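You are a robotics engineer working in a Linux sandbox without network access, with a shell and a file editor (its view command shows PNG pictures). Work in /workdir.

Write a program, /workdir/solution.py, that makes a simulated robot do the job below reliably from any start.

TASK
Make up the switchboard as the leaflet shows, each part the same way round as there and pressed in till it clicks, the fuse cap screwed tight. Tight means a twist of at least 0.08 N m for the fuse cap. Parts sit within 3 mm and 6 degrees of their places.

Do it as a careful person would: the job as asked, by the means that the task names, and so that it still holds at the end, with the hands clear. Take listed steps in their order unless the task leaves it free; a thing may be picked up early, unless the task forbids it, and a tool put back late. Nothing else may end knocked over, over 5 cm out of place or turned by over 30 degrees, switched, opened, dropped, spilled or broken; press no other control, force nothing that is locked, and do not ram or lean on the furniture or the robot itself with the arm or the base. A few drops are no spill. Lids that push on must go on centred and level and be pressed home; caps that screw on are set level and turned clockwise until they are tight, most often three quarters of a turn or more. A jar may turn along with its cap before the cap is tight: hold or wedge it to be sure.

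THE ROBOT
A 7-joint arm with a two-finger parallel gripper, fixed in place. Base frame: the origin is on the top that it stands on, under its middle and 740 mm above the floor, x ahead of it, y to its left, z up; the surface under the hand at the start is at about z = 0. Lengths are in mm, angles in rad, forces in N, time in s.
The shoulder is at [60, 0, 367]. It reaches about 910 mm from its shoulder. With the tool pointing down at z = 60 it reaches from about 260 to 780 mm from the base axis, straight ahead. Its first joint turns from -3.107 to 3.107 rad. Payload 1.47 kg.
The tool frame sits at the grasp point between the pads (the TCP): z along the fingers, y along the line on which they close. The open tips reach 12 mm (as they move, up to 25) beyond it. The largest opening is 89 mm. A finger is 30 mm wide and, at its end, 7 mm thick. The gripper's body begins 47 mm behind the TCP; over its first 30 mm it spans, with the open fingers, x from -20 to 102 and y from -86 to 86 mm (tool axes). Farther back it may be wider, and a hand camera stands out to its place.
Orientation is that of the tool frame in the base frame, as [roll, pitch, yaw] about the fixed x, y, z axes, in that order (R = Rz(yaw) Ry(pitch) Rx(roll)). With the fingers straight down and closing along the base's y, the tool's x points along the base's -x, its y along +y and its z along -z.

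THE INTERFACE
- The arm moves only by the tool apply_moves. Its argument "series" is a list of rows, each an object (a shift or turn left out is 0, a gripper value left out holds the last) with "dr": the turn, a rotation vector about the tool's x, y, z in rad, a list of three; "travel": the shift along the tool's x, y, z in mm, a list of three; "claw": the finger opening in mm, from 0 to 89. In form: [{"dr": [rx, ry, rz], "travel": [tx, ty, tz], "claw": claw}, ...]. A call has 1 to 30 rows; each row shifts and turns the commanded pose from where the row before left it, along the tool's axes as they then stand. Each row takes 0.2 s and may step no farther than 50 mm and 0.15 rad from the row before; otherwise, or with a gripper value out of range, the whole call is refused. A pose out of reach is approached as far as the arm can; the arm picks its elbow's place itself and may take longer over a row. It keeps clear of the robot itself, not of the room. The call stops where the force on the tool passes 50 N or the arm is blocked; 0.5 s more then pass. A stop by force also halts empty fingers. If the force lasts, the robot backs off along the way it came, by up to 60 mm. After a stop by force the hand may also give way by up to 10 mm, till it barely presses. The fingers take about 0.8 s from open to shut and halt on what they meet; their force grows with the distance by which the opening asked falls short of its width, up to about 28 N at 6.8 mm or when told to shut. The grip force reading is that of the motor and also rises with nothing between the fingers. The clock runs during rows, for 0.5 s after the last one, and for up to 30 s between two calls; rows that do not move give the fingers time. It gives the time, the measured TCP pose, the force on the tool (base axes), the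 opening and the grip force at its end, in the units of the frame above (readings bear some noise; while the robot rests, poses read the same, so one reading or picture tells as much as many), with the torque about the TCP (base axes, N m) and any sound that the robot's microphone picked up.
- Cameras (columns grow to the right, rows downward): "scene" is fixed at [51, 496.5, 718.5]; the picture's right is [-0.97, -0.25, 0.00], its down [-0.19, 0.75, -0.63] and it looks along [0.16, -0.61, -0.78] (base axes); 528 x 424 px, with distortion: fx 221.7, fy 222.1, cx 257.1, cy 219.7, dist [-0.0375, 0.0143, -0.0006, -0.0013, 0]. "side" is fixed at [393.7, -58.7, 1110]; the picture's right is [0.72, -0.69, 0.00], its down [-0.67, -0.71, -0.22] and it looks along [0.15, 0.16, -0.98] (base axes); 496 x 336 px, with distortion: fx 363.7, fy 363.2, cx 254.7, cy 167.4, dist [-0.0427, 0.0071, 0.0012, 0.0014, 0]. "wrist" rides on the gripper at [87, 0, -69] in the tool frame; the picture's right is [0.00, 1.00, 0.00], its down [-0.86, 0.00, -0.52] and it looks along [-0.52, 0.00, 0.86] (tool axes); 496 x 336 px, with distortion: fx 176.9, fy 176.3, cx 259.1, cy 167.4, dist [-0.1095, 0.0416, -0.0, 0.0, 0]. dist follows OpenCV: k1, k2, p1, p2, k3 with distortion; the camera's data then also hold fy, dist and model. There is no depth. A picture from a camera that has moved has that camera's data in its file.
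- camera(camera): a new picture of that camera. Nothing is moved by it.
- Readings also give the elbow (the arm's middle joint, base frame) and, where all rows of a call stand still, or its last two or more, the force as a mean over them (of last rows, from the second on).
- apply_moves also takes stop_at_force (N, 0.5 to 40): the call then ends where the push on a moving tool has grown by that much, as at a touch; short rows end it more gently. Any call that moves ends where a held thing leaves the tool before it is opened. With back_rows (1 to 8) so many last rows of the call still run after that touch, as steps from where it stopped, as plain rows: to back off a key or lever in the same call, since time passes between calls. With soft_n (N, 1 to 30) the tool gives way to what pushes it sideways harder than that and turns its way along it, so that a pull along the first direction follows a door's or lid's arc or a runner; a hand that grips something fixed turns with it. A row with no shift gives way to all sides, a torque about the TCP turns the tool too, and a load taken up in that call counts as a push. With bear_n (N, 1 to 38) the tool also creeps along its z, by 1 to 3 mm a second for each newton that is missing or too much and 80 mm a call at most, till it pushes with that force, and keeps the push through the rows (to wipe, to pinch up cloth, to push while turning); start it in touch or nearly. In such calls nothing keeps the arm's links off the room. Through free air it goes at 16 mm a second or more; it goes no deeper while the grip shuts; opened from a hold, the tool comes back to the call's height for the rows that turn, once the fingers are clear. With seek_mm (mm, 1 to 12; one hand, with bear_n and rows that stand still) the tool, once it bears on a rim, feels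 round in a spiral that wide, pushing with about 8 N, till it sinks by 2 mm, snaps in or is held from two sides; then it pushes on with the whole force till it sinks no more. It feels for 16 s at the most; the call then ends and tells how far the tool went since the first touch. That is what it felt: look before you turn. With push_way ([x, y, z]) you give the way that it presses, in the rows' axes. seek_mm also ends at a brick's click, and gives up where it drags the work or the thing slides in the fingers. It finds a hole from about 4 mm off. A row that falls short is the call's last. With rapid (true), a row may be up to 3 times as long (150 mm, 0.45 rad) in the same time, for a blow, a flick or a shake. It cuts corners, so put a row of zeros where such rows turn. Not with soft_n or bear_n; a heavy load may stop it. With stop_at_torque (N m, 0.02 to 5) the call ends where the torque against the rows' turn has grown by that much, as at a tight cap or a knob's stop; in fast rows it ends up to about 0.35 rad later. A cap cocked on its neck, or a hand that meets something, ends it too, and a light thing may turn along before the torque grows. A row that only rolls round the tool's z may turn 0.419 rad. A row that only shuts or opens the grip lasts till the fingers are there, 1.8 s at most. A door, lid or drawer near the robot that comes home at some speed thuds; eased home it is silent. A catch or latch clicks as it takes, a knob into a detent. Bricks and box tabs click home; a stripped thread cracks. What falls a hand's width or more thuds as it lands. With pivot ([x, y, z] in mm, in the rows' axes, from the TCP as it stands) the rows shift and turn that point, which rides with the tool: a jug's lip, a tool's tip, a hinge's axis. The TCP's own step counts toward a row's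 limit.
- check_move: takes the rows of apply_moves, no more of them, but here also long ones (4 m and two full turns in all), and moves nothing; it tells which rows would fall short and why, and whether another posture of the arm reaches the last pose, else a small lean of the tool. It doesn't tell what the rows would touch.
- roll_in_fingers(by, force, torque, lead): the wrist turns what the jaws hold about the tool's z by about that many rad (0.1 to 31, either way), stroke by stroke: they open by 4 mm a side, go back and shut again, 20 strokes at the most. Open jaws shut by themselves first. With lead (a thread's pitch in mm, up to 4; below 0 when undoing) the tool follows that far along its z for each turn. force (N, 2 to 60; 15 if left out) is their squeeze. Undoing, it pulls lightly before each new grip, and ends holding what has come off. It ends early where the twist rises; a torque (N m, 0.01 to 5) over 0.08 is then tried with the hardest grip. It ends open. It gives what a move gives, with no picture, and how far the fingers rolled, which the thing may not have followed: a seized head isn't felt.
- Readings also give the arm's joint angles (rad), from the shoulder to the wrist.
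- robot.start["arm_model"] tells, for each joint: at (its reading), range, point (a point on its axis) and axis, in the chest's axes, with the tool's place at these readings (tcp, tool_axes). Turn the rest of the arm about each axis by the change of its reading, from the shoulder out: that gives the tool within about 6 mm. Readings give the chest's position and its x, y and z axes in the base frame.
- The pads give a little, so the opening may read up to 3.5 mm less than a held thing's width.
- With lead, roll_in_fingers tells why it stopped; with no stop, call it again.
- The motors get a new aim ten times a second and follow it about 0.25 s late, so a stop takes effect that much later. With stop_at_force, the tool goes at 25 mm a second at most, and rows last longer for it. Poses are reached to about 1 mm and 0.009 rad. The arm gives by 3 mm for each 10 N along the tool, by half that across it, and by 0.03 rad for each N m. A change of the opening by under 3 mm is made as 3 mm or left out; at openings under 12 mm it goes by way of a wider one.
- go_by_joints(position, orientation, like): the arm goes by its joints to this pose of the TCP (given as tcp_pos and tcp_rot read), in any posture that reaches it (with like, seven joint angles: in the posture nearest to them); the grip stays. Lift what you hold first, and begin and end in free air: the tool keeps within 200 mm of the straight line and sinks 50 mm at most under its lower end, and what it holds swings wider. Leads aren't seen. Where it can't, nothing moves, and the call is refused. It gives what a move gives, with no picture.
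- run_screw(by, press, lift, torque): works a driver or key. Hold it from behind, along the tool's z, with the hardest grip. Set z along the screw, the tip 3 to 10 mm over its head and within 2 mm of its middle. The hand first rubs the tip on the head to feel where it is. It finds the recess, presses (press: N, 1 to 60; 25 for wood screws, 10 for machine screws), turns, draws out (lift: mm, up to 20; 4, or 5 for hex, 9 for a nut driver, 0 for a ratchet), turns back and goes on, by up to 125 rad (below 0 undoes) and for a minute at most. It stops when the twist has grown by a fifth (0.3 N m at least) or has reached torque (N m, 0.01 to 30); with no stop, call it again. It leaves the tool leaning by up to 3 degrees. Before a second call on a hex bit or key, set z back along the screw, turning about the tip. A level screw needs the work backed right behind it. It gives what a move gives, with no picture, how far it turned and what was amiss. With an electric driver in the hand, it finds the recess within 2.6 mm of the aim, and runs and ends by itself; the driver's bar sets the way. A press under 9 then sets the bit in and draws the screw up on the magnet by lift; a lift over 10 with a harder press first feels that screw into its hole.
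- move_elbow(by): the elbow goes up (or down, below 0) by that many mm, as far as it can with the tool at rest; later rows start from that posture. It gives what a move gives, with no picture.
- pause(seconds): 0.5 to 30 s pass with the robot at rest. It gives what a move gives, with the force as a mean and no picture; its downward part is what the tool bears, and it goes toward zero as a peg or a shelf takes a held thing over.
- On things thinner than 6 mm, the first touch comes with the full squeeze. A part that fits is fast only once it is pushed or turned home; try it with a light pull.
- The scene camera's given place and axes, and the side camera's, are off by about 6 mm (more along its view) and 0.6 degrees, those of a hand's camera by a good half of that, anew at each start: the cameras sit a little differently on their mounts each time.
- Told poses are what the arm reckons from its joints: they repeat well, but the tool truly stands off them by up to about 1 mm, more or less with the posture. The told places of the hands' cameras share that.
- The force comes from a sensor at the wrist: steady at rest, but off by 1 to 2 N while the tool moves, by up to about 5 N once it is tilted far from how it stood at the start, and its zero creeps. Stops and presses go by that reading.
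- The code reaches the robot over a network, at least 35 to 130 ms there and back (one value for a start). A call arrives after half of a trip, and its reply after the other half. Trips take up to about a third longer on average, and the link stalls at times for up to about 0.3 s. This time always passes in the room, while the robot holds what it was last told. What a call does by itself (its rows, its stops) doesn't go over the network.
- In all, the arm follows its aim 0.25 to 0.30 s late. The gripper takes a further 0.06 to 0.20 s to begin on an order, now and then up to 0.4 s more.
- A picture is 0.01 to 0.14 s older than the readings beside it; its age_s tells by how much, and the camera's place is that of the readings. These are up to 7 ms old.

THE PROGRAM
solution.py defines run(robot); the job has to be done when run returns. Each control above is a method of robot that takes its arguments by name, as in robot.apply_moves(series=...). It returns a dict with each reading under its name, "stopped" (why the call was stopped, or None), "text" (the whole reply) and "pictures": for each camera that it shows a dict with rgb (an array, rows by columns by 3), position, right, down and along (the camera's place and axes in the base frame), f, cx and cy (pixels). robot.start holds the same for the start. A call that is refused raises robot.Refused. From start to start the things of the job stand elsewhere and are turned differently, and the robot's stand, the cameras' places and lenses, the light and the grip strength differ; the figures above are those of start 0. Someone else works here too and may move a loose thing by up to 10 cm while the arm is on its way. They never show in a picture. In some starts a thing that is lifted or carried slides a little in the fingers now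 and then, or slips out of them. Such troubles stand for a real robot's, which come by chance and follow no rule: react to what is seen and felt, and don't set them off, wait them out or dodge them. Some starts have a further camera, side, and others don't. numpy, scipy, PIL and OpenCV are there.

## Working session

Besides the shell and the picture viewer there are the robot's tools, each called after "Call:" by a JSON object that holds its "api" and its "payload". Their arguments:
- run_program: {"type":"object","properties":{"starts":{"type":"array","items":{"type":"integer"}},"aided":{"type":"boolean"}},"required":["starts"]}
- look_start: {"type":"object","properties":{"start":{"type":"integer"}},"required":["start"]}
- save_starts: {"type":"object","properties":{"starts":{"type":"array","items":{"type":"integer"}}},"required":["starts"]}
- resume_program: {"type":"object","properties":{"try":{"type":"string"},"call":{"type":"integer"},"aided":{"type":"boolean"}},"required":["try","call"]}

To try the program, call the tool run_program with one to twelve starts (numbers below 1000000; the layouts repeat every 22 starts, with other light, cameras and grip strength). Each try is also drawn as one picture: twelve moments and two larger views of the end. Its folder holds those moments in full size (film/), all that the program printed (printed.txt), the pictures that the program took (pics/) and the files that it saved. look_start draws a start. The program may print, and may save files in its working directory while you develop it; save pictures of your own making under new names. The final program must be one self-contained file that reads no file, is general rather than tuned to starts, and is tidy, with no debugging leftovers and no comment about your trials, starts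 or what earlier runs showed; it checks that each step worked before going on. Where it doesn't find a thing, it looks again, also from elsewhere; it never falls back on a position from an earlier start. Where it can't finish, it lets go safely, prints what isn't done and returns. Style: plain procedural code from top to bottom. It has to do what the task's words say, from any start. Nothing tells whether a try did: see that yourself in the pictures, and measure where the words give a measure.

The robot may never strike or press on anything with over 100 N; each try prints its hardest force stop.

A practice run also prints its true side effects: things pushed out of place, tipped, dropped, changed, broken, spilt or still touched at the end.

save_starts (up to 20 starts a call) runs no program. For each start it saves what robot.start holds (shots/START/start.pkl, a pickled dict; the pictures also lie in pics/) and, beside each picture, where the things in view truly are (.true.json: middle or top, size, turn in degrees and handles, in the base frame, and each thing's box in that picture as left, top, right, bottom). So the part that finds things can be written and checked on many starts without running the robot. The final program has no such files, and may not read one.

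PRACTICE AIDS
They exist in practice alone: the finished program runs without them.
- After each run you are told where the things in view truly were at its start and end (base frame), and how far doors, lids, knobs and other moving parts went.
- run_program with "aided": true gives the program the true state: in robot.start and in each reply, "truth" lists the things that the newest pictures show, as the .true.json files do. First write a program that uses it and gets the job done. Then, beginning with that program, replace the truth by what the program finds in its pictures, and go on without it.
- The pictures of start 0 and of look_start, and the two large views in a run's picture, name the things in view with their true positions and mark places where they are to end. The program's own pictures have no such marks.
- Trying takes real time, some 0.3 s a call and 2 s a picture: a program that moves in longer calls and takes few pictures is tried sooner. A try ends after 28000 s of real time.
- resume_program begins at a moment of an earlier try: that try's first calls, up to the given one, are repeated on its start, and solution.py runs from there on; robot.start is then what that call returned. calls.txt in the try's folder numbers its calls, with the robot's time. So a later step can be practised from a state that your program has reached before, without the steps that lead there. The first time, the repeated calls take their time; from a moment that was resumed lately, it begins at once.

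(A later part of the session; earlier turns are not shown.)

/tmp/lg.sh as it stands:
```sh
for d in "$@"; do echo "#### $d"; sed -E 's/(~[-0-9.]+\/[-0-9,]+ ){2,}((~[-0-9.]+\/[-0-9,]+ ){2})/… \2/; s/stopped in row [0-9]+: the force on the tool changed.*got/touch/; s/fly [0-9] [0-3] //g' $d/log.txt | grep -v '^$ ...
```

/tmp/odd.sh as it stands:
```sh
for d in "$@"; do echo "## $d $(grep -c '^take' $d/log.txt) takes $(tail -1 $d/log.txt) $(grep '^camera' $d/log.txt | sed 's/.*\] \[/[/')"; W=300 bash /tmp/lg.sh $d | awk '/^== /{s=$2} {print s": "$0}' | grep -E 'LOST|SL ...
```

Call:
{"api": "run_program", "payload": {"starts": [78,79,80,81,82,83,84,85,86,87,75,77], "aided": true}}

```text
start 78: the program ran to its end; ended at 1264 s after 912 calls; force stops 0; side effects: none; picture: runs/033_start78/film.png
truly, at the start (base frame, mm): neutral bar middle [403.0, -418.0, 21.0], turned 107.0 degrees; earth bar middle [150.0, -260.0, 21.0], turned 67.0 degrees; grey grid middle [615.0, -391.0, 26.0], turned 180.0 degrees; indicator lamp middle [631.0, -269.0, 29.0], turned 180.0 degrees; fuse holder middle [195.0, -269.0, 30.0], turned 180.0 degrees; light switch middle [525.0, -269.0, 30.0], turned 180.0 degrees; light switch middle [684.0, -269.0, 30.0], turned 180.0 degrees; light switch middle [283.0, -434.0, 30.0], turned 107.0 degrees; bell push middle [-18.0, -250.0, 30.0], turned 159.0 degrees; fan regulator middle [607.0, -191.0, 32.0], turned 180.0 degrees; socket module middle [396.0, -120.0, 16.0], turned -120.0 degrees; socket module middle [60.0, -196.0, 28.0], turned -67.0 degrees; charger module middle [296.0, -105.0, 16.0], turned -162.0 degrees; power switch middle [578.0, -269.0, 30.0], turned 180.0 degrees; power switch middle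 [71.0, -258.0, 30.0], turned -109.0 degrees; gold face plate middle [105.0, -391.0, 28.0], turned 180.0 degrees
truly, at the end (base frame, mm): neutral bar middle [411.0, -264.0, 25.0], turned 180.0 degrees; earth bar middle [311.0, -264.0, 26.0], turned -180.0 degrees; grey grid middle [361.0, -264.0, 59.0], turned 180.0 degrees; indicator lamp middle [443.0, -299.0, 61.0], turned 180.0 degrees; fuse holder middle [419.0, -298.0, 61.0], turned 180.0 degrees; light switch middle [372.0, -299.0, 61.0], turned 180.0 degrees; light switch middle [396.0, -299.0, 61.0], turned 180.0 degrees; light switch middle [349.0, -299.0, 62.0], turned 180.0 degrees; bell push middle [325.0, -298.0, 62.0], turned 180.0 degrees; fan regulator middle [290.0, -298.0, 63.0], turned 180.0 degrees; socket module middle [431.0, -230.0, 59.0], turned 180.0 degrees; socket module middle [361.0, -230.0, 59.0], turned 180.0 degrees; charger module middle [290.0, -230.0, 59.0], turned 180.0 degrees; power switch middle [396.0, -231.0, 62.0], turned 180.0 degrees; power switch middle [326.0, -230.0, 62.0], turned 180.0 degrees; gold face plate middle [361.0, -264.0, 69.0], turned 180.0 degrees
fitted 19

start 79: the program ran to its end; ended at 1542 s after 1151 calls; force stops 0; side effects: none; picture: runs/033_start79/film.png
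truly, at the start (base frame, mm): neutral bar middle [566.0, 60.0, 21.0], turned -39.0 degrees; earth bar middle [605.0, -56.0, 21.0], turned 138.0 degrees; grey grid middle [407.0, 146.0, 26.0], turned -45.0 degrees; indicator lamp middle [310.0, 71.0, 29.0], turned -45.0 degrees; fuse holder middle [674.0, -57.0, 30.0], turned 130.0 degrees; light switch middle [385.0, -4.0, 30.0], turned -45.0 degrees; light switch middle [211.0, 207.0, 11.0], turned -27.0 degrees; light switch middle [655.0, -275.0, 30.0], turned -45.0 degrees; bell push middle [693.0, -313.0, 30.0], turned -45.0 degrees; fan regulator middle [406.0, -194.0, 32.0], turned -47.0 degrees; socket module middle [326.0, -56.0, 28.0], turned -45.0 degrees; socket module middle [563.0, -348.0, 28.0], turned -138.0 degrees; charger module middle [476.0, -312.0, 16.0], turned -142.0 degrees; power switch middle [347.0, 33.0, 30.0], turned -45.0 degrees; power switch middle [730.0, -350.0, 30.0], turned -45.0 degrees; gold face plate middle [768.0, -215.0, 28.0], turned -45.0 degrees
truly, at the end (base frame, mm): neutral bar middle [464.0, -89.0, 25.0], turned -45.0 degrees; earth bar middle [534.0, -160.0, 25.0], turned 135.0 degrees; grey grid middle [499.0, -125.0, 59.0], turned -45.0 degrees; indicator lamp middle [465.0, -42.0, 61.0], turned -45.0 degrees; fuse holder middle [482.0, -59.0, 62.0], turned 135.0 degrees; light switch middle [515.0, -92.0, 62.0], turned -46.0 degrees; light switch middle [531.0, -109.0, 62.0], turned -45.0 degrees; light switch middle [498.0, -76.0, 61.0], turned -46.0 degrees; bell push middle [548.0, -126.0, 62.0], turned -45.0 degrees; fan regulator middle [572.0, -151.0, 63.0], turned -45.0 degrees; socket module middle [425.0, -98.0, 59.0], turned -45.0 degrees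; socket module middle [475.0, -149.0, 59.0], turned -45.0 degrees; charger module middle [524.0, -199.0, 59.0], turned 135.0 degrees; power switch middle [450.0, -123.0, 61.0], turned -45.0 degrees; power switch middle [500.0, -173.0, 61.0], turned -45.0 degrees; gold face plate middle [499.0, -125.0, 69.0], turned -45.0 degrees
fitted 19

start 80: the program ran to its end; ended at 707 s after 553 calls; force stops 0; side effects: none; picture: runs/033_start80/film.png
truly, at the start (base frame, mm): neutral bar middle [514.0, 32.0, 21.0], turned 124.0 degrees; earth bar middle [609.0, -74.0, 21.0], turned -45.0 degrees; grey grid middle [407.0, 146.0, 26.0], turned -45.0 degrees; indicator lamp middle [310.0, 71.0, 29.0], turned -45.0 degrees; fuse holder middle [618.0, -238.0, 30.0], turned -45.0 degrees; light switch middle [385.0, -4.0, 30.0], turned -45.0 degrees; light switch middle [272.0, 108.0, 30.0], turned -45.0 degrees; light switch middle [655.0, -275.0, 30.0], turned -45.0 degrees; bell push middle [693.0, -313.0, 30.0], turned -45.0 degrees; fan regulator middle [272.0, -1.0, 32.0], turned -45.0 degrees; socket module middle [326.0, -56.0, 28.0], turned -45.0 degrees; socket module middle [572.0, -357.0, 28.0], turned 14.0 degrees; charger module middle [430.0, -266.0, 16.0], turned 172.0 degrees; power switch middle [347.0, 33.0, 30.0], turned -45.0 degrees; power switch middle [743.0, -371.0, 30.0], turned 90.0 degrees; gold face plate middle [768.0, -215.0, 28.0], turned -45.0 degrees
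truly, at the end (base frame, mm): neutral bar middle [463.0, -90.0, 25.0], turned 135.0 degrees; earth bar middle [638.0, -152.0, 21.0], turned -70.0 degrees; grey grid middle [408.0, 146.0, 26.0], turned -45.0 degrees; indicator lamp middle [310.0, 71.0, 29.0], turned -45.0 degrees; fuse holder middle [618.0, -238.0, 30.0], turned -45.0 degrees; light switch middle [385.0, -4.0, 30.0], turned -45.0 degrees; light switch middle [273.0, 108.0, 30.0], turned -45.0 degrees; light switch middle [656.0, -275.0, 30.0], turned -45.0 degrees; bell push middle [693.0, -313.0, 30.0], turned -45.0 degrees; fan regulator middle [272.0, -2.0, 32.0], turned -45.0 degrees; socket module middle [326.0, -56.0, 28.0], turned -45.0 degrees; socket module middle [573.0, -357.0, 28.0], turned 14.0 degrees; charger module middle [430.0, -266.0, 16.0], turned 172.0 degrees; power switch middle [348.0, 33.0, 30.0], turned -45.0 degrees; power switch middle [744.0, -371.0, 30.0], turned 90.0 degrees; gold face plate middle [771.0, -218.0, 28.0], turned -44.0 degrees
Stopped: the earth bar was not found. Not fitted: earth bar, grid, lamp, fuse holder, light switch, light switch, light switch, bell push, fan regulator, socket, socket, charger, power switch, power switch, face plate, fuse, knob, fuse cap.
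fitted 1

start 81: the program ran to its end; ended at 2783 s after 2671 calls; force stops 1, the hardest at 50 N; side effects: none; picture: runs/033_start81/film.png
truly, at the start (base frame, mm): neutral bar middle [522.0, 18.0, 21.0], turned 171.0 degrees; earth bar middle [645.0, -10.0, 21.0], turned -53.0 degrees; grey grid middle [407.0, 146.0, 26.0], turned -45.0 degrees; indicator lamp middle [310.0, 71.0, 29.0], turned -45.0 degrees; fuse holder middle [604.0, -242.0, 30.0], turned -14.0 degrees; light switch middle [385.0, -4.0, 30.0], turned -45.0 degrees; light switch middle [272.0, 108.0, 30.0], turned -45.0 degrees; light switch middle [655.0, -275.0, 30.0], turned -45.0 degrees; bell push middle [693.0, -313.0, 30.0], turned -45.0 degrees; fan regulator middle [272.0, -1.0, 32.0], turned -45.0 degrees; socket module middle [326.0, -56.0, 28.0], turned -45.0 degrees; socket module middle [631.0, -462.0, 16.0], turned -120.0 degrees; charger module middle [512.0, -380.0, 16.0], turned -171.0 degrees; power switch middle [347.0, 33.0, 30.0], turned -45.0 degrees; power switch middle [730.0, -350.0, 30.0], turned -45.0 degrees; gold face plate middle [768.0, -215.0, 28.0], turned -45.0 degrees
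truly, at the end (base frame, mm): cartridge fuse middle [606.0, -21.0, 28.0], turned -45.0 degrees; neutral bar middle [463.0, -91.0, 26.0], turned 135.0 degrees; earth bar middle [534.0, 24.0, 21.0], turned -51.0 degrees; grey grid middle [409.0, 143.0, 26.0], turned -45.0 degrees; indicator lamp middle [312.0, 69.0, 29.0], turned -45.0 degrees; fuse holder middle [606.0, -244.0, 30.0], turned -14.0 degrees; light switch middle [387.0, -6.0, 30.0], turned -45.0 degrees; light switch middle [274.0, 106.0, 30.0], turned -45.0 degrees; light switch middle [658.0, -277.0, 30.0], turned -45.0 degrees; bell push middle [695.0, -315.0, 30.0], turned -45.0 degrees; fan regulator middle [274.0, -4.0, 32.0], turned -45.0 degrees; socket module middle [328.0, -58.0, 28.0], turned -45.0 degrees; socket module middle [631.0, -462.0, 16.0], turned -120.0 degrees; charger module middle [512.0, -380.0, 16.0], turned -171.0 degrees; power switch middle [349.0, 31.0, 30.0], turned -45.0 degrees; power switch middle [733.0, -352.0, 30.0], turned -45.0 degrees
Stopped: the earth bar did not go home. Not fitted: earth bar, grid, lamp, fuse holder, light switch, light switch, light switch, bell push, fan regulator, socket, socket, charger, power switch, power switch, face plate, fuse, knob, fuse cap.
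fitted 1

start 82: the program ran to its end; ended at 2813 s after 2337 calls; force stops 0; side effects: none; picture: runs/033_start82/film.png
truly, at the start (base frame, mm): neutral bar middle [566.0, -29.0, 21.0], turned -22.0 degrees; earth bar middle [639.0, -82.0, 21.0], turned -45.0 degrees; grey grid middle [407.0, 146.0, 26.0], turned -45.0 degrees; indicator lamp middle [310.0, 71.0, 29.0], turned -45.0 degrees; fuse holder middle [618.0, -238.0, 30.0], turned -45.0 degrees; light switch middle [385.0, -4.0, 30.0], turned -45.0 degrees; light switch middle [272.0, 108.0, 30.0], turned -45.0 degrees; light switch middle [662.0, -42.0, 30.0], turned 124.0 degrees; bell push middle [693.0, -313.0, 30.0], turned -45.0 degrees; fan regulator middle [272.0, -1.0, 32.0], turned -45.0 degrees; socket module middle [423.0, -211.0, 28.0], turned 47.0 degrees; socket module middle [607.0, -467.0, 16.0], turned 85.0 degrees; charger module middle [519.0, -351.0, 16.0], turned -140.0 degrees; power switch middle [536.0, 40.0, 30.0], turned -117.0 degrees; power switch middle [738.0, -374.0, 30.0], turned 80.0 degrees; gold face plate middle [768.0, -215.0, 28.0], turned -45.0 degrees
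truly, at the end (base frame, mm): neutral bar middle [464.0, -89.0, 25.0], turned -45.0 degrees; earth bar middle [535.0, -160.0, 25.0], turned -45.0 degrees; grey grid middle [499.0, -125.0, 59.0], turned -45.0 degrees; indicator lamp middle [466.0, -42.0, 61.0], turned -45.0 degrees; fuse holder middle [482.0, -59.0, 62.0], turned -45.0 degrees; light switch middle [499.0, -76.0, 61.0], turned -45.0 degrees; light switch middle [532.0, -109.0, 62.0], turned -45.0 degrees; light switch middle [515.0, -92.0, 61.0], turned -45.0 degrees; bell push middle [549.0, -126.0, 61.0], turned -45.0 degrees; fan regulator middle [573.0, -151.0, 63.0], turned -45.0 degrees; socket module middle [426.0, -99.0, 59.0], turned -45.0 degrees; socket module middle [475.0, -149.0, 59.0], turned -46.0 degrees; charger module middle [525.0, -199.0, 59.0], turned 135.0 degrees; power switch middle [451.0, -123.0, 61.0], turned -45.0 degrees; power switch middle [501.0, -173.0, 61.0], turned -46.0 degrees; gold face plate middle [499.0, -125.0, 69.0], turned -45.0 degrees
fitted 19

start 83: the program ran to its end; ended at 1380 s after 1221 calls; force stops 0; side effects: none; picture: runs/033_start83/film.png
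truly, at the start (base frame, mm): neutral bar middle [583.0, 20.0, 21.0], turned -97.0 degrees; earth bar middle [527.0, 45.0, 21.0], turned 42.0 degrees; grey grid middle [407.0, 146.0, 26.0], turned -45.0 degrees; indicator lamp middle [310.0, 71.0, 29.0], turned -45.0 degrees; fuse holder middle [618.0, -238.0, 30.0], turned -45.0 degrees; light switch middle [385.0, -4.0, 30.0], turned -45.0 degrees; light switch middle [272.0, 108.0, 30.0], turned -45.0 degrees; light switch middle [655.0, -275.0, 30.0], turned -45.0 degrees; bell push middle [750.0, -402.0, 30.0], turned -139.0 degrees; fan regulator middle [272.0, -1.0, 32.0], turned -45.0 degrees; socket module middle [326.0, -56.0, 28.0], turned -45.0 degrees; socket module middle [621.0, -351.0, 28.0], turned -45.0 degrees; charger module middle [530.0, -372.0, 16.0], turned -153.0 degrees; power switch middle [347.0, 33.0, 30.0], turned -45.0 degrees; power switch middle [730.0, -350.0, 30.0], turned -45.0 degrees; gold face plate middle [768.0, -215.0, 28.0], turned -45.0 degrees
truly, at the end (base frame, mm): neutral bar middle [463.0, -90.0, 25.0], turned 135.0 degrees; earth bar middle [534.0, 24.0, 21.0], turned 39.0 degrees; grey grid middle [408.0, 145.0, 26.0], turned -45.0 degrees; indicator lamp middle [311.0, 70.0, 29.0], turned -45.0 degrees; fuse holder middle [619.0, -238.0, 30.0], turned -45.0 degrees; light switch middle [386.0, -5.0, 30.0], turned -45.0 degrees; light switch middle [273.0, 107.0, 30.0], turned -45.0 degrees; light switch middle [657.0, -276.0, 30.0], turned -45.0 degrees; bell push middle [752.0, -403.0, 30.0], turned -139.0 degrees; fan regulator middle [273.0, -2.0, 32.0], turned -45.0 degrees; socket module middle [327.0, -57.0, 28.0], turned -45.0 degrees; socket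 module middle [622.0, -351.0, 28.0], turned -45.0 degrees; charger module middle [530.0, -372.0, 16.0], turned -153.0 degrees; power switch middle [348.0, 33.0, 30.0], turned -45.0 degrees; power switch middle [732.0, -351.0, 30.0], turned -45.0 degrees; gold face plate middle [769.0, -216.0, 28.0], turned -45.0 degrees
Stopped: the earth bar did not go home. Not fitted: earth bar, grid, lamp, fuse holder, light switch, light switch, light switch, bell push, fan regulator, socket, socket, charger, power switch, power switch, face plate, fuse, knob, fuse cap.
fitted 1

start 84: the program ran to its end; ended at 1708 s after 1427 calls; force stops 0; side effects: none; picture: runs/033_start84/film.png
truly, at the start (base frame, mm): neutral bar middle [554.0, -41.0, 21.0], turned -51.0 degrees; earth bar middle [598.0, 40.0, 21.0], turned -41.0 degrees; grey grid middle [372.0, 181.0, 26.0], turned -45.0 degrees; indicator lamp middle [274.0, 106.0, 29.0], turned -45.0 degrees; fuse holder middle [558.0, -206.0, 30.0], turned -145.0 degrees; light switch middle [519.0, 89.0, 30.0], turned 33.0 degrees; light switch middle [237.0, 144.0, 30.0], turned -45.0 degrees; light switch middle [620.0, -240.0, 30.0], turned -45.0 degrees; bell push middle [658.0, -277.0, 30.0], turned -45.0 degrees; fan regulator middle [236.0, 34.0, 32.0], turned -45.0 degrees; socket module middle [291.0, -21.0, 28.0], turned -45.0 degrees; socket module middle [524.0, -390.0, 16.0], turned 152.0 degrees; charger module middle [499.0, -310.0, 24.0], turned -90.0 degrees; power switch middle [312.0, 69.0, 30.0], turned -45.0 degrees; power switch middle [716.0, -342.0, 30.0], turned 137.0 degrees; gold face plate middle [733.0, -180.0, 28.0], turned -45.0 degrees
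truly, at the end (base frame, mm): neutral bar middle [418.0, -277.0, 9.0], turned -82.0 degrees; earth bar middle [599.0, 40.0, 21.0], turned -41.0 degrees; grey grid middle [374.0, 181.0, 26.0], turned -45.0 degrees; indicator lamp middle [276.0, 106.0, 29.0], turned -45.0 degrees; fuse holder middle [560.0, -206.0, 30.0], turned -144.0 degrees; light switch middle [521.0, 89.0, 30.0], turned 33.0 degrees; light switch middle [239.0, 143.0, 30.0], turned -45.0 degrees; light switch middle [622.0, -240.0, 30.0], turned -45.0 degrees; bell push middle [659.0, -277.0, 30.0], turned -45.0 degrees; fan regulator middle [238.0, 34.0, 32.0], turned -45.0 degrees; socket module middle [292.0, -21.0, 28.0], turned -45.0 degrees; socket module middle [524.0, -390.0, 16.0], turned 152.0 degrees; charger module middle [497.0, -314.0, 23.0], turned -92.0 degrees; power switch middle [314.0, 68.0, 30.0], turned -45.0 degrees; power switch middle [718.0, -342.0, 30.0], turned 137.0 degrees; gold face plate middle [734.0, -180.0, 28.0], turned -45.0 degrees
Stopped: the neutral bar did not go home. Not fitted: neutral bar, earth bar, grid, lamp, fuse holder, light switch, light switch, light switch, bell push, fan regulator, socket, socket, charger, power switch, power switch, face plate, fuse, knob, fuse cap.
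fitted 0

start 85: the program ran to its end; ended at 1979 s after 1668 calls; force stops 0; side effects: none; picture: runs/033_start85/film.png
truly, at the start (base frame, mm): neutral bar middle [571.0, 14.0, 21.0], turned -117.0 degrees; earth bar middle [649.0, -115.0, 21.0], turned 174.0 degrees; grey grid middle [407.0, 146.0, 26.0], turned -45.0 degrees; indicator lamp middle [310.0, 71.0, 29.0], turned -45.0 degrees; fuse holder middle [602.0, -234.0, 30.0], turned -102.0 degrees; light switch middle [385.0, -4.0, 30.0], turned -45.0 degrees; light switch middle [272.0, 108.0, 30.0], turned -45.0 degrees; light switch middle [655.0, -275.0, 30.0], turned -45.0 degrees; bell push middle [759.0, -395.0, 30.0], turned 87.0 degrees; fan regulator middle [272.0, -1.0, 32.0], turned -45.0 degrees; socket module middle [400.0, -264.0, 16.0], turned -139.0 degrees; socket module middle [593.0, -422.0, 16.0], turned -130.0 degrees; charger module middle [504.0, -370.0, 16.0], turned 142.0 degrees; power switch middle [347.0, 33.0, 30.0], turned -45.0 degrees; power switch middle [716.0, -330.0, 30.0], turned -130.0 degrees; gold face plate middle [768.0, -215.0, 28.0], turned -45.0 degrees
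truly, at the end (base frame, mm): cartridge fuse middle [605.0, -19.0, 28.0], turned -45.0 degrees; neutral bar middle [534.0, 23.0, 21.0], turned -107.0 degrees; earth bar middle [650.0, -115.0, 21.0], turned 174.0 degrees; grey grid middle [408.0, 145.0, 26.0], turned -45.0 degrees; indicator lamp middle [311.0, 70.0, 29.0], turned -45.0 degrees; fuse holder middle [603.0, -235.0, 30.0], turned -102.0 degrees; light switch middle [386.0, -5.0, 30.0], turned -45.0 degrees; light switch middle [273.0, 107.0, 30.0], turned -45.0 degrees; light switch middle [657.0, -276.0, 30.0], turned -45.0 degrees; bell push middle [760.0, -396.0, 30.0], turned 87.0 degrees; fan regulator middle [273.0, -2.0, 32.0], turned -45.0 degrees; socket module middle [400.0, -264.0, 16.0], turned -139.0 degrees; socket module middle [593.0, -422.0, 16.0], turned -130.0 degrees; charger module middle [504.0, -370.0, 16.0], turned 142.0 degrees; power switch middle [348.0, 32.0, 30.0], turned -45.0 degrees; power switch middle [718.0, -331.0, 30.0], turned -130.0 degrees
Stopped: the neutral bar did not go home. Not fitted: neutral bar, earth bar, grid, lamp, fuse holder, light switch, light switch, light switch, bell push, fan regulator, socket, socket, charger, power switch, power switch, face plate, fuse, knob, fuse cap.
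fitted 0

start 86: the program ran to its end; ended at 1430 s after 1046 calls; force stops 0; side effects: none; picture: runs/033_start86/film.png
truly, at the start (base frame, mm): neutral bar middle [451.0, 78.0, 21.0], turned 133.0 degrees; earth bar middle [516.0, 103.0, 21.0], turned 8.0 degrees; grey grid middle [337.0, 216.0, 26.0], turned -45.0 degrees; indicator lamp middle [239.0, 141.0, 29.0], turned -45.0 degrees; fuse holder middle [547.0, -167.0, 30.0], turned -45.0 degrees; light switch middle [307.0, 47.0, 30.0], turned -157.0 degrees; light switch middle [195.0, 211.0, 30.0], turned 31.0 degrees; light switch middle [585.0, -204.0, 30.0], turned -45.0 degrees; bell push middle [672.0, -322.0, 30.0], turned 134.0 degrees; fan regulator middle [201.0, 69.0, 32.0], turned -45.0 degrees; socket module middle [255.0, 15.0, 28.0], turned -45.0 degrees; socket module middle [543.0, -367.0, 21.0], turned 151.0 degrees; charger module middle [356.0, -215.0, 16.0], turned 33.0 degrees; power switch middle [276.0, 104.0, 30.0], turned -45.0 degrees; power switch middle [660.0, -279.0, 30.0], turned -45.0 degrees; gold face plate middle [697.0, -144.0, 28.0], turned -45.0 degrees
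truly, at the end (base frame, mm): neutral bar middle [392.0, -19.0, 26.0], turned 135.0 degrees; earth bar middle [463.0, -90.0, 26.0], turned -45.0 degrees; grey grid middle [428.0, -54.0, 59.0], turned -45.0 degrees; indicator lamp middle [394.0, 28.0, 61.0], turned -45.0 degrees; fuse holder middle [410.0, 11.0, 61.0], turned -45.0 degrees; light switch middle [460.0, -39.0, 62.0], turned -45.0 degrees; light switch middle [444.0, -22.0, 62.0], turned -45.0 degrees; light switch middle [427.0, -5.0, 61.0], turned -45.0 degrees; bell push middle [477.0, -55.0, 62.0], turned -45.0 degrees; fan regulator middle [502.0, -80.0, 63.0], turned -45.0 degrees; socket module middle [354.0, -29.0, 59.0], turned -45.0 degrees; socket module middle [404.0, -78.0, 59.0], turned -45.0 degrees; charger module middle [454.0, -128.0, 59.0], turned -45.0 degrees; power switch middle [429.0, -103.0, 62.0], turned -45.0 degrees; power switch middle [379.0, -53.0, 62.0], turned -45.0 degrees; gold face plate middle [428.0, -54.0, 69.0], turned -45.0 degrees
fitted 19

start 87: the program ran to its end; ended at 2694 s after 2377 calls; force stops 0; side effects: none; picture: runs/033_start87/film.png
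truly, at the start (base frame, mm): neutral bar middle [434.0, 395.0, 21.0], turned -4.0 degrees; earth bar middle [545.0, 428.0, 21.0], turned -101.0 degrees; grey grid middle [235.0, 391.0, 26.0], turned 0.0 degrees; indicator lamp middle [219.0, 269.0, 29.0], turned 0.0 degrees; fuse holder middle [646.0, 257.0, 30.0], turned -25.0 degrees; light switch middle [325.0, 269.0, 30.0], turned 0.0 degrees; light switch middle [166.0, 269.0, 30.0], turned 0.0 degrees; light switch middle [708.0, 269.0, 30.0], turned 0.0 degrees; bell push middle [761.0, 269.0, 30.0], turned 0.0 degrees; fan regulator middle [243.0, 191.0, 32.0], turned 0.0 degrees; socket module middle [320.0, 191.0, 28.0], turned 0.0 degrees; socket module middle [700.0, 121.0, 16.0], turned 94.0 degrees; charger module middle [628.0, 109.0, 16.0], turned -30.0 degrees; power switch middle [272.0, 269.0, 30.0], turned 0.0 degrees; power switch middle [814.0, 269.0, 30.0], turned 0.0 degrees; gold face plate middle [745.0, 391.0, 28.0], turned 0.0 degrees
truly, at the end (base frame, mm): neutral bar middle [441.0, 264.0, 26.0], turned 0.0 degrees; earth bar middle [511.0, 100.0, 9.0], turned -132.0 degrees; grey grid middle [237.0, 391.0, 26.0], turned 0.0 degrees; indicator lamp middle [221.0, 269.0, 29.0], turned 0.0 degrees; fuse holder middle [648.0, 258.0, 30.0], turned -25.0 degrees; light switch middle [327.0, 269.0, 30.0], turned 0.0 degrees; light switch middle [168.0, 270.0, 30.0], turned 0.0 degrees; light switch middle [710.0, 270.0, 30.0], turned 0.0 degrees; bell push middle [763.0, 270.0, 30.0], turned 0.0 degrees; fan regulator middle [245.0, 191.0, 32.0], turned 0.0 degrees; socket module middle [322.0, 191.0, 28.0], turned 0.0 degrees; socket module middle [700.0, 121.0, 16.0], turned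 94.0 degrees; charger module middle [628.0, 109.0, 16.0], turned -30.0 degrees; power switch middle [274.0, 269.0, 30.0], turned 0.0 degrees; power switch middle [816.0, 270.0, 30.0], turned 0.0 degrees; gold face plate middle [747.0, 392.0, 28.0], turned 0.0 degrees
Stopped: the earth bar did not go home. Not fitted: earth bar, grid, lamp, fuse holder, light switch, light switch, light switch, bell push, fan regulator, socket, socket, charger, power switch, power switch, face plate, fuse, knob, fuse cap.
fitted 1

start 75: the program ran to its end; ended at 1972 s after 1777 calls; force stops 0; side effects: none; picture: runs/033_start75/film.png
truly, at the start (base frame, mm): neutral bar middle [448.0, 90.0, 21.0], turned -22.0 degrees; earth bar middle [614.0, -22.0, 21.0], turned -130.0 degrees; grey grid middle [337.0, 216.0, 26.0], turned -45.0 degrees; indicator lamp middle [239.0, 141.0, 29.0], turned -45.0 degrees; fuse holder middle [547.0, -167.0, 30.0], turned -45.0 degrees; light switch middle [305.0, 56.0, 30.0], turned 170.0 degrees; light switch middle [202.0, 179.0, 30.0], turned -45.0 degrees; light switch middle [585.0, -204.0, 30.0], turned -45.0 degrees; bell push middle [622.0, -242.0, 30.0], turned -45.0 degrees; fan regulator middle [201.0, 69.0, 32.0], turned -45.0 degrees; socket module middle [255.0, 15.0, 28.0], turned -45.0 degrees; socket module middle [552.0, -370.0, 22.0], turned 56.0 degrees; charger module middle [361.0, -231.0, 16.0], turned -177.0 degrees; power switch middle [276.0, 104.0, 30.0], turned -45.0 degrees; power switch middle [714.0, -343.0, 24.0], turned -102.0 degrees; gold face plate middle [697.0, -144.0, 28.0], turned -45.0 degrees
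truly, at the end (base frame, mm): neutral bar middle [393.0, -19.0, 25.0], turned -45.0 degrees; earth bar middle [562.0, -3.0, 21.0], turned -130.0 degrees; grey grid middle [338.0, 216.0, 26.0], turned -45.0 degrees; indicator lamp middle [241.0, 141.0, 29.0], turned -45.0 degrees; fuse holder middle [549.0, -167.0, 30.0], turned -45.0 degrees; light switch middle [306.0, 55.0, 30.0], turned 170.0 degrees; light switch middle [203.0, 179.0, 30.0], turned -45.0 degrees; light switch middle [587.0, -205.0, 30.0], turned -45.0 degrees; bell push middle [624.0, -242.0, 30.0], turned -45.0 degrees; fan regulator middle [202.0, 69.0, 32.0], turned -45.0 degrees; socket module middle [257.0, 14.0, 28.0], turned -45.0 degrees; socket module middle [551.0, -372.0, 21.0], turned 50.0 degrees; charger module middle [361.0, -231.0, 16.0], turned -177.0 degrees; power switch middle [278.0, 104.0, 30.0], turned -45.0 degrees; power switch middle [711.0, -373.0, 11.0], turned -97.0 degrees; gold face plate middle [699.0, -145.0, 28.0], turned -45.0 degrees
Stopped: the earth bar did not go home. Not fitted: earth bar, grid, lamp, fuse holder, light switch, light switch, light switch, bell push, fan regulator, socket, socket, charger, power switch, power switch, face plate, fuse, knob, fuse cap.
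fitted 1

start 77: the program ran to its end; ended at 397 s after 297 calls; force stops 0; side effects: none; picture: runs/033_start77/film.png
truly, at the start (base frame, mm): neutral bar middle [387.0, -401.0, 21.0], turned -28.0 degrees; earth bar middle [443.0, -407.0, 21.0], turned 74.0 degrees; grey grid middle [391.0, -85.0, 26.0], turned -90.0 degrees; indicator lamp middle [273.0, 93.0, 22.0], turned 170.0 degrees; fuse holder middle [269.0, -505.0, 30.0], turned -90.0 degrees; light switch middle [269.0, -175.0, 30.0], turned -90.0 degrees; light switch middle [269.0, -16.0, 30.0], turned -90.0 degrees; light switch middle [269.0, -558.0, 30.0], turned -90.0 degrees; bell push middle [272.0, -647.0, 30.0], turned -26.0 degrees; fan regulator middle [199.0, -176.0, 32.0], turned 53.0 degrees; socket module middle [101.0, -390.0, 16.0], turned 134.0 degrees; socket module middle [120.0, -547.0, 16.0], turned 73.0 degrees; charger module middle [116.0, -297.0, 16.0], turned -4.0 degrees; power switch middle [269.0, -122.0, 30.0], turned -90.0 degrees; power switch middle [219.0, -773.0, 11.0], turned 32.0 degrees; gold face plate middle [391.0, -595.0, 28.0], turned -90.0 degrees
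truly, at the end (base frame, mm): neutral bar middle [387.0, -401.0, 21.0], turned -28.0 degrees; earth bar middle [443.0, -407.0, 21.0], turned 74.0 degrees; grey grid middle [391.0, -85.0, 26.0], turned -90.0 degrees; indicator lamp middle [273.0, 93.0, 22.0], turned 170.0 degrees; fuse holder middle [269.0, -505.0, 30.0], turned -90.0 degrees; light switch middle [269.0, -175.0, 30.0], turned -90.0 degrees; light switch middle [269.0, -16.0, 30.0], turned -90.0 degrees; light switch middle [269.0, -558.0, 30.0], turned -90.0 degrees; bell push middle [272.0, -647.0, 30.0], turned -26.0 degrees; fan regulator middle [199.0, -176.0, 32.0], turned 53.0 degrees; socket module middle [101.0, -390.0, 16.0], turned 134.0 degrees; socket module middle [120.0, -547.0, 16.0], turned 73.0 degrees; charger module middle [116.0, -297.0, 16.0], turned -4.0 degrees; power switch middle [269.0, -122.0, 30.0], turned -90.0 degrees; power switch middle [219.0, -773.0, 11.0], turned 32.0 degrees; gold face plate middle [391.0, -595.0, 28.0], turned -90.0 degrees
Stopped: the neutral bar did not go home. Not fitted: neutral bar, earth bar, grid, lamp, fuse holder, light switch, light switch, light switch, bell push, fan regulator, socket, socket, charger, power switch, power switch, face plate, fuse, knob, fuse cap.
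fitted 0
```

```bash
cd /workdir; C=200 bash /tmp/odd.sh runs/033_*
```

```text
## runs/033_start75 22 takes END t=1972 real 3446 [0.96 0.95 0.99] 19
1: #63 inspect earth bar {}
1: #71 inspect earth bar {}
1: #79 inspect earth bar {}
1: #87 inspect earth bar {}
1: #91 inspect earth bar {}
1: #99 inspect earth bar {}
1: #115 inspect earth bar {}
1: #119 inspect earth bar {}
1: #127 inspect earth bar {}
## runs/033_start77 1 takes END t=397 real 574 [0.91 0.89 0.89] 19
0: #12 inspect neutral bar {}
0: #16 inspect neutral bar {}
0: #20 inspect neutral bar {}
0: #24 inspect neutral bar {}
0: #28 inspect neutral bar {}
0: #32 inspect neutral bar {}
0: #36 inspect neutral bar {}
0: #40 inspect neutral bar {}
0: #44 inspect neutral bar {}
0: #48 inspect neutral bar {}
0: #52 inspect neutral bar {}
0: #56 inspect neutral bar {}
0: #60 inspect neutral bar {}
0: #64 inspect neutral bar {}
0: #68 inspect neutral bar {}
0: #72 inspect neutral bar {}
0: #76 inspect neutral bar {}
0: #80 inspect neutral bar {}
0: #84 inspect neutral bar {}
0: #88 inspect neutral bar {}
## runs/033_start78 22 takes END t=1264 real 1904 [0.95 0.96 1.02] 19
0: #16 inspect neutral bar {}
0: #23 inspect neutral bar {}
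1: #31 grip 0.18 0.54  [ 1.3 -0.9 -2.3] [ 0.  2. -0.] board 1.00 [-0.3  1.1] -0.08 floor -1.5 probe 2.1 True … ~2.5/-5,4,19 ~1.9/-6,5,24 [heard: pop] click
18: refused [-0.87  0.02 -0.04  2.58  0.01  0.54 -0.93] [-1.05  0.18  0.    2.72 -0.03  0.88 -0.01] it found no way there; nothing moved
18: refused [-0.88  0.1  -0.1   2.65  0.    0.7  -0.48] [-1.05  0.18  0.    2.72 -0.03  0.88 -0.01] it found no way there; nothing moved
18: refused [-0.88  0.14 -0.13  2.69  0.    0.79 -0.26] [-1.05  0.18  0.    2.72 -0.03  0.88 -0.01] it found no way there; nothing moved
18: refused [-0.87  0.16 -0.15  2.7   0.    0.84 -0.14] [-1.05  0.18  0.    2.72 -0.03  0.88 -0.01] it found no way there; nothing moved
18: [out of reach, approached as far as the arm can: row 2 (row 2: the arm would meet the robot] #91 grip 0.78 0.82  [ 0.4 -0.1 -1.9] [0. 2. 0.] set down [ 0.7  0.3 -0.5] touch
## runs/033_start79 28 takes END t=1542 real 2436 [1.06 1.   1.04] 19
0: #21 grip 0.45 0.71 SLID [0.9 0.8 3.1] [0. 1. 0.] board 1.00 [ 0.2 -0.7] -0.03 floor -1.5 probe 3.0 True … ~3.8/-5,-0,18 ~3.1/-6,2,22 click
1: #32 grip 0.28 0.72 SLID [ 0.5  1.8 -0.5] [0. 1. 0.] board 1.00 [ 0.2 -0.7] -0.03 floor -1.5 probe 1.8 True … ~2.9/-6,3,20 ~2.8/-7,2,24 click
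3: thumb lift 1.0
4: thumb lift 1.0
9: thumb lift 1.4
10: #70 inspect socket {}
11: thumb lift 1.1
15: #97 grip 0.73 0.73  [ 0.   1.  -0.4] [0. 0. 0.] floor 8.0 probe 10.2 True seek 10.8 [-2.8  1.4] floor 8.0 probe 9.2 True thumb 1.3 … ~3.9/-6,1,20 ~2.9/-7,1,22 click
## runs/033_start80 8 takes END t=707 real 1083 [0.89 0.88 0.91] 19
0: [heard: pop] thumb 2.2 … ~4.8/-5,2,18 ~3.7/-5,1,20 click
1: #27 inspect earth bar {}
1: grasp False [ 1.1 -1.3  6.9] 69.5 of 60.0
1: grasp False [ 1.4 -0.1  6.4] 69.8 of 60.0
1: #40 #41 inspect earth bar {}
1: #42 #43 #44 closer [99. 87. 19.]
1: #45 #46 closer [140.  30.  19.]
1: #47 #48 closer [127. -13.  24.]
1: #49 #50 #51 #52 #53 closer [98. 86. 20.]
1: #54 #55 closer [126. -14.  26.]
1: #56 #57 closer [136.  35.  20.]
1: #58 #59 hunt earth bar
1: #60 #61 #62 #63 #64 #65 #66 #67 #68 closer [127.  72.  20.]
1: #69 #70 closer [98. 87. 19.]
1: #71 #72 closer [-570.  -23.    7.]
1: #73 fly 0 -0 #74 closer [-587.   75.    7.]
1: #75 #76 #77 #78 #79 #80 #81 #82 #83 #84 #85 closer [124.  72.  19.]
1: #86 #87 closer [97. 89. 19.]
1: #88 #89 closer [127. -14.  24.]
1: #90 #91 closer [167.  99.  20.]
   width grasp True [ 0.4 -0.2  1.2] 0.0 of 60.0
## runs/033_start81 32 takes END t=2784 real 5147 [0.86 0.83 0.84] 19
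0: #53 grip 0.18 0.72 SLID [-0.1  1.6 -0.7] [0. 0. 0.] board 1.00 [ 0.8 -0.5] 0.04 floor -1.0 probe 3.2 True … ~3.7/-6,3,24 ~3.7/-8,2,28 no click
0: [heard: pop] #58      true neutral bar e[-2.  -0.5] yaw -180 tilt 0 foot 17
1: floor -1.5 probe 4.0 True … ~5.1/-4,2,14 ~5.1/-4,2,17 [stop: stopped in row 2: the force on the tool passed its limit at 50 N (the readings are from after the stop); the c] ~3.5/0,0,0 ~3.4/-3,1,8 ~
1: #109 grip 0.30 0.57 SLID [-1.3  1.4 -0.3] [ 0. -1.  1.] set down [-0.1 -0.5  0.2] touch
## runs/033_start82 37 takes END t=2813 real 4443 [0.91 0.88 0.86] 19
0: #65 #66 #67 closer [  53. -196.    7.]
0: #84 inspect neutral bar {}
1: #110 inspect earth bar {}
14: #169 inspect power switch {}
## runs/033_start83 12 takes END t=1380 real 2166 [0.99 0.95 0.88] 19
0: #12 inspect neutral bar {}
0: #16 inspect neutral bar {}
0: #20 inspect neutral bar {}
0: #32 inspect neutral bar {}
0: #33 #34 #35 closer [65. -4. 22.]
0: #42 inspect neutral bar {}
0: #46 inspect neutral bar {}
0: #54 inspect neutral bar {}
1: #77 inspect earth bar {}
1: #81 inspect earth bar {}
1: #85 inspect earth bar {}
1: #89 inspect earth bar {}
1: #93 inspect earth bar {}
1: #97 inspect earth bar {}
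1: #101 inspect earth bar {}
1: #105 inspect earth bar {}
1: #109 inspect earth bar {}
1: #117 inspect earth bar {}
1: #121 inspect earth bar {}
1: #129 inspect earth bar {}
1: #133 inspect earth bar {}
1: #137 inspect earth bar {}
1: #141 inspect earth bar {}
1: #145 inspect earth bar {}
1: #149 inspect earth bar {}
1: #153 inspect earth bar {}
## runs/033_start84 12 takes END t=1708 real 2764 [0.97 0.94 0.92] 19
0: #20 inspect neutral bar {}
0: #27 inspect neutral bar {}
0: #28 #29 #30 closer [ 100. -161.    7.]
0: #45 inspect neutral bar {}
0: #53 inspect neutral bar {}
0: #54 #55 #56 closer [ 101. -163.    7.]
0: #63 inspect neutral bar {}
0: #70 inspect neutral bar {}
0: #71 #72 #73 closer [  98. -161.    7.]
0: #83 inspect neutral bar {}
0: #84 #85 #86 closer [  99. -158.    7.]
0: #100 inspect neutral bar {}
## runs/033_start85 20 takes END t=1979 real 3320 [0.9  0.86 0.84] 19
## runs/033_start86 29 takes END t=1430 real 2052 [1.09 1.04 1.  ] 19
0: #22 grip 0.68 0.73  [-0.7  1.3 -0.3] [ 0. -0.  0.] board 1.00 [-0.8 -0.7] 0.08 floor -1.5 probe 3.1 True … ~2.8/-3,-0,18 ~2.3/-3,0,22 [heard: pop] click
1: [heard: pop] #35      true earth bar e[-2.6 -1. ] yaw 0 tilt 0 foot 17
12: #93 inspect charger {}
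12: #97 inspect charger {}
12: #101 inspect charger {}
## runs/033_start87 27 takes END t=2694 real 4696 [1.   0.98 0.97] 19
0: [heard: pop] #38      true neutral bar e[-2.2 -0.4] yaw -0 tilt 0 foot 17
```

```bash
cd /workdir; for s in 85 77 83; do W=300 bash /tmp/lg.sh runs/033_start$s | sed -n '/== 0/,$p' | head -14; done; W=400 bash /tmp/lg.sh runs/033_start81 | sed -n '/== 1/,$p' | head -10;  W=400 bash /tmp/lg.sh runs/033_start87 | sed -n '/== 1/,$p' | head -12
```

```text
== 0 neutral bar t=45.5 real 148
take neutral bar fit cost 0.2 lean 0 open 40
#12 inspect neutral bar {'neutral bar': 1.32}
    moved 0.7 0.3° t0 true neutral bar e[-0.8  1.8] yaw -180 tilt 0 foot 12
grasp True [-0.7  0.6 -0.7] 12.0 of 12.0
#13 grip 0.67 0.68  [ 0.7  1.2 -1.1] [ 1.  1. -1.] board 1.00 [-0.1 -0.1] -0.02 floor -1.5 probe 2.5 True … ~3.5/-7,2,23 ~3.5/-6,2,26 no click
floor -1.5 probe 2.8 True … ~3.4/-6,2,22 ~3.4/-8,2,27 no click
floor -1.5 probe 2.4 True … ~3.5/-7,2,22 ~3.5/-6,2,25 no click
floor -1.5 probe 2.5 True … ~3.6/-6,2,23 ~3.5/-8,2,28 no click
floor -1.5 probe 2.4 True … ~3.5/-6,2,19 ~3.5/-8,2,25 no click
#14 grip 0.43 0.52  [-1.3  1.2 -0.4] [ 0.  1. -0.] set down [ 0.2  0.  -0. ] touch
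#15 inspect neutral bar {'neutral bar': 1.29}
    moved 1.3 0.1° t0 true neutral bar e[-1.1  0.9] yaw -180 tilt 0 foot 12
take neutral bar fit cost 0.1 lean 0 open 40
== 0 neutral bar t=39.1 real 180
take neutral bar fit cost -0.0 lean 0 open 40
#12 inspect neutral bar {}
missed neutral bar
#13 #14 #15 take neutral bar fit cost 0.1 lean 0 open 40
#16 inspect neutral bar {}
missed neutral bar
#17 #18 #19 take neutral bar fit cost 0.1 lean 0 open 40
#20 inspect neutral bar {}
missed neutral bar
#21 #22 #23 take neutral bar fit cost 0.0 lean 0 open 40
#24 inspect neutral bar {}
missed neutral bar
#25 #26 #27 take neutral bar fit cost 0.1 lean 0 open 40
== 0 neutral bar t=40.2 real 151
take neutral bar fit cost 0.1 lean 0 open 40
#12 inspect neutral bar {}
missed neutral bar
#13 #14 #15 take neutral bar fit cost 0.1 lean 0 open 40
#16 inspect neutral bar {}
missed neutral bar
#17 #18 #19 take neutral bar fit cost 0.2 lean 0 open 40
#20 inspect neutral bar {}
missed neutral bar
#21 #22 #23 take neutral bar fit cost 0.1 lean 0 open 40
#24 inspect neutral bar {'neutral bar': 1.15}
    moved 1.1 0.2° t0 true neutral bar e[ 0.8 -1.3] yaw -0 tilt 0 foot 12
grasp True [ 0.  -0.1 -0.3] 11.9 of 12.0
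== 1 earth bar t=1015.0 real 1850
take earth bar fit cost 0.2 lean 0 open 29
#59 inspect earth bar {'earth bar': 1.42}
    moved 0.4 0.1° t0 true earth bar e[-1.7  0. ] yaw -180 tilt 0 foot 12
grasp True [-0.1 -0.9 -0.1] 12.0 of 12.0
#60 grip 0.60 0.75  [-0.8  1.4 -0. ] [ 0. -1.  0.] board 1.00 [ 0.7 -0.3] -0.03 floor -1.5 probe 3.2 True … ~3.0/-6,2,22 ~3.0/-7,3,24 no click
floor -1.5 probe 4.0 True … ~5.1/-4,2,14 ~5.1/-4,2,17 [stop: stopped in row 2: the force on the tool passed its limit at 50 N (the readings are from after the stop); the c] ~3.5/0,0,0 ~3.4/-3,1,8 ~3.3/-5,2,11 ~3.3/-5,2,14 ~3.2/-6,2,19 ~3.2/-8,3,21 ~3.2/-8,3,24 no click
floor -1.5 probe 1.9 True … ~3.1/-8,3,24 ~3.0/-7,2,27 no click
floor -1.5 probe 2.7 True … ~2.9/-6,2,22 ~2.9/-8,2,26 no click
floor -1.5 probe 4.1 True … ~5.3/-5,2,22 ~5.2/-8,3,28 no click
== 1 earth bar t=649.4 real 1181
take earth bar fit cost 0.1 lean 0 open 40
#39 inspect earth bar {'earth bar': 1.27}
    moved 1.8 0.4° t0 true earth bar e[0.4 1.3] yaw 180 tilt 0 foot 12
grasp True [ 0.1  0.1 -0.6] 12.0 of 12.0
#40 grip 0.69 0.70  [-0.1 -0.1 -1.5] [ 0.  0. -0.] board 1.00 [ 0.  -0.1] -0.06 floor -1.5 probe 2.3 True … ~3.5/-7,-4,22 ~3.4/-7,-4,25 no click
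floor -1.5 probe 2.2 True … ~3.3/-6,-3,22 ~3.3/-8,-4,26 no click
floor -1.5 probe 2.3 True … ~3.3/-7,-4,22 ~3.3/-7,-4,25 no click
floor -1.5 probe 2.0 True … ~3.4/-7,-4,22 ~3.4/-7,-4,25 no click
floor -1.5 probe 2.4 True … ~3.4/-7,-4,22 ~3.4/-7,-4,25 no click
#41 grip 0.46 0.48  [ 0.8  0.8 -1.1] [ 0.  0. -0.] set down [-0.2 -0.4 -0. ] touch
#42 inspect earth bar {'earth bar': 1.31}
```

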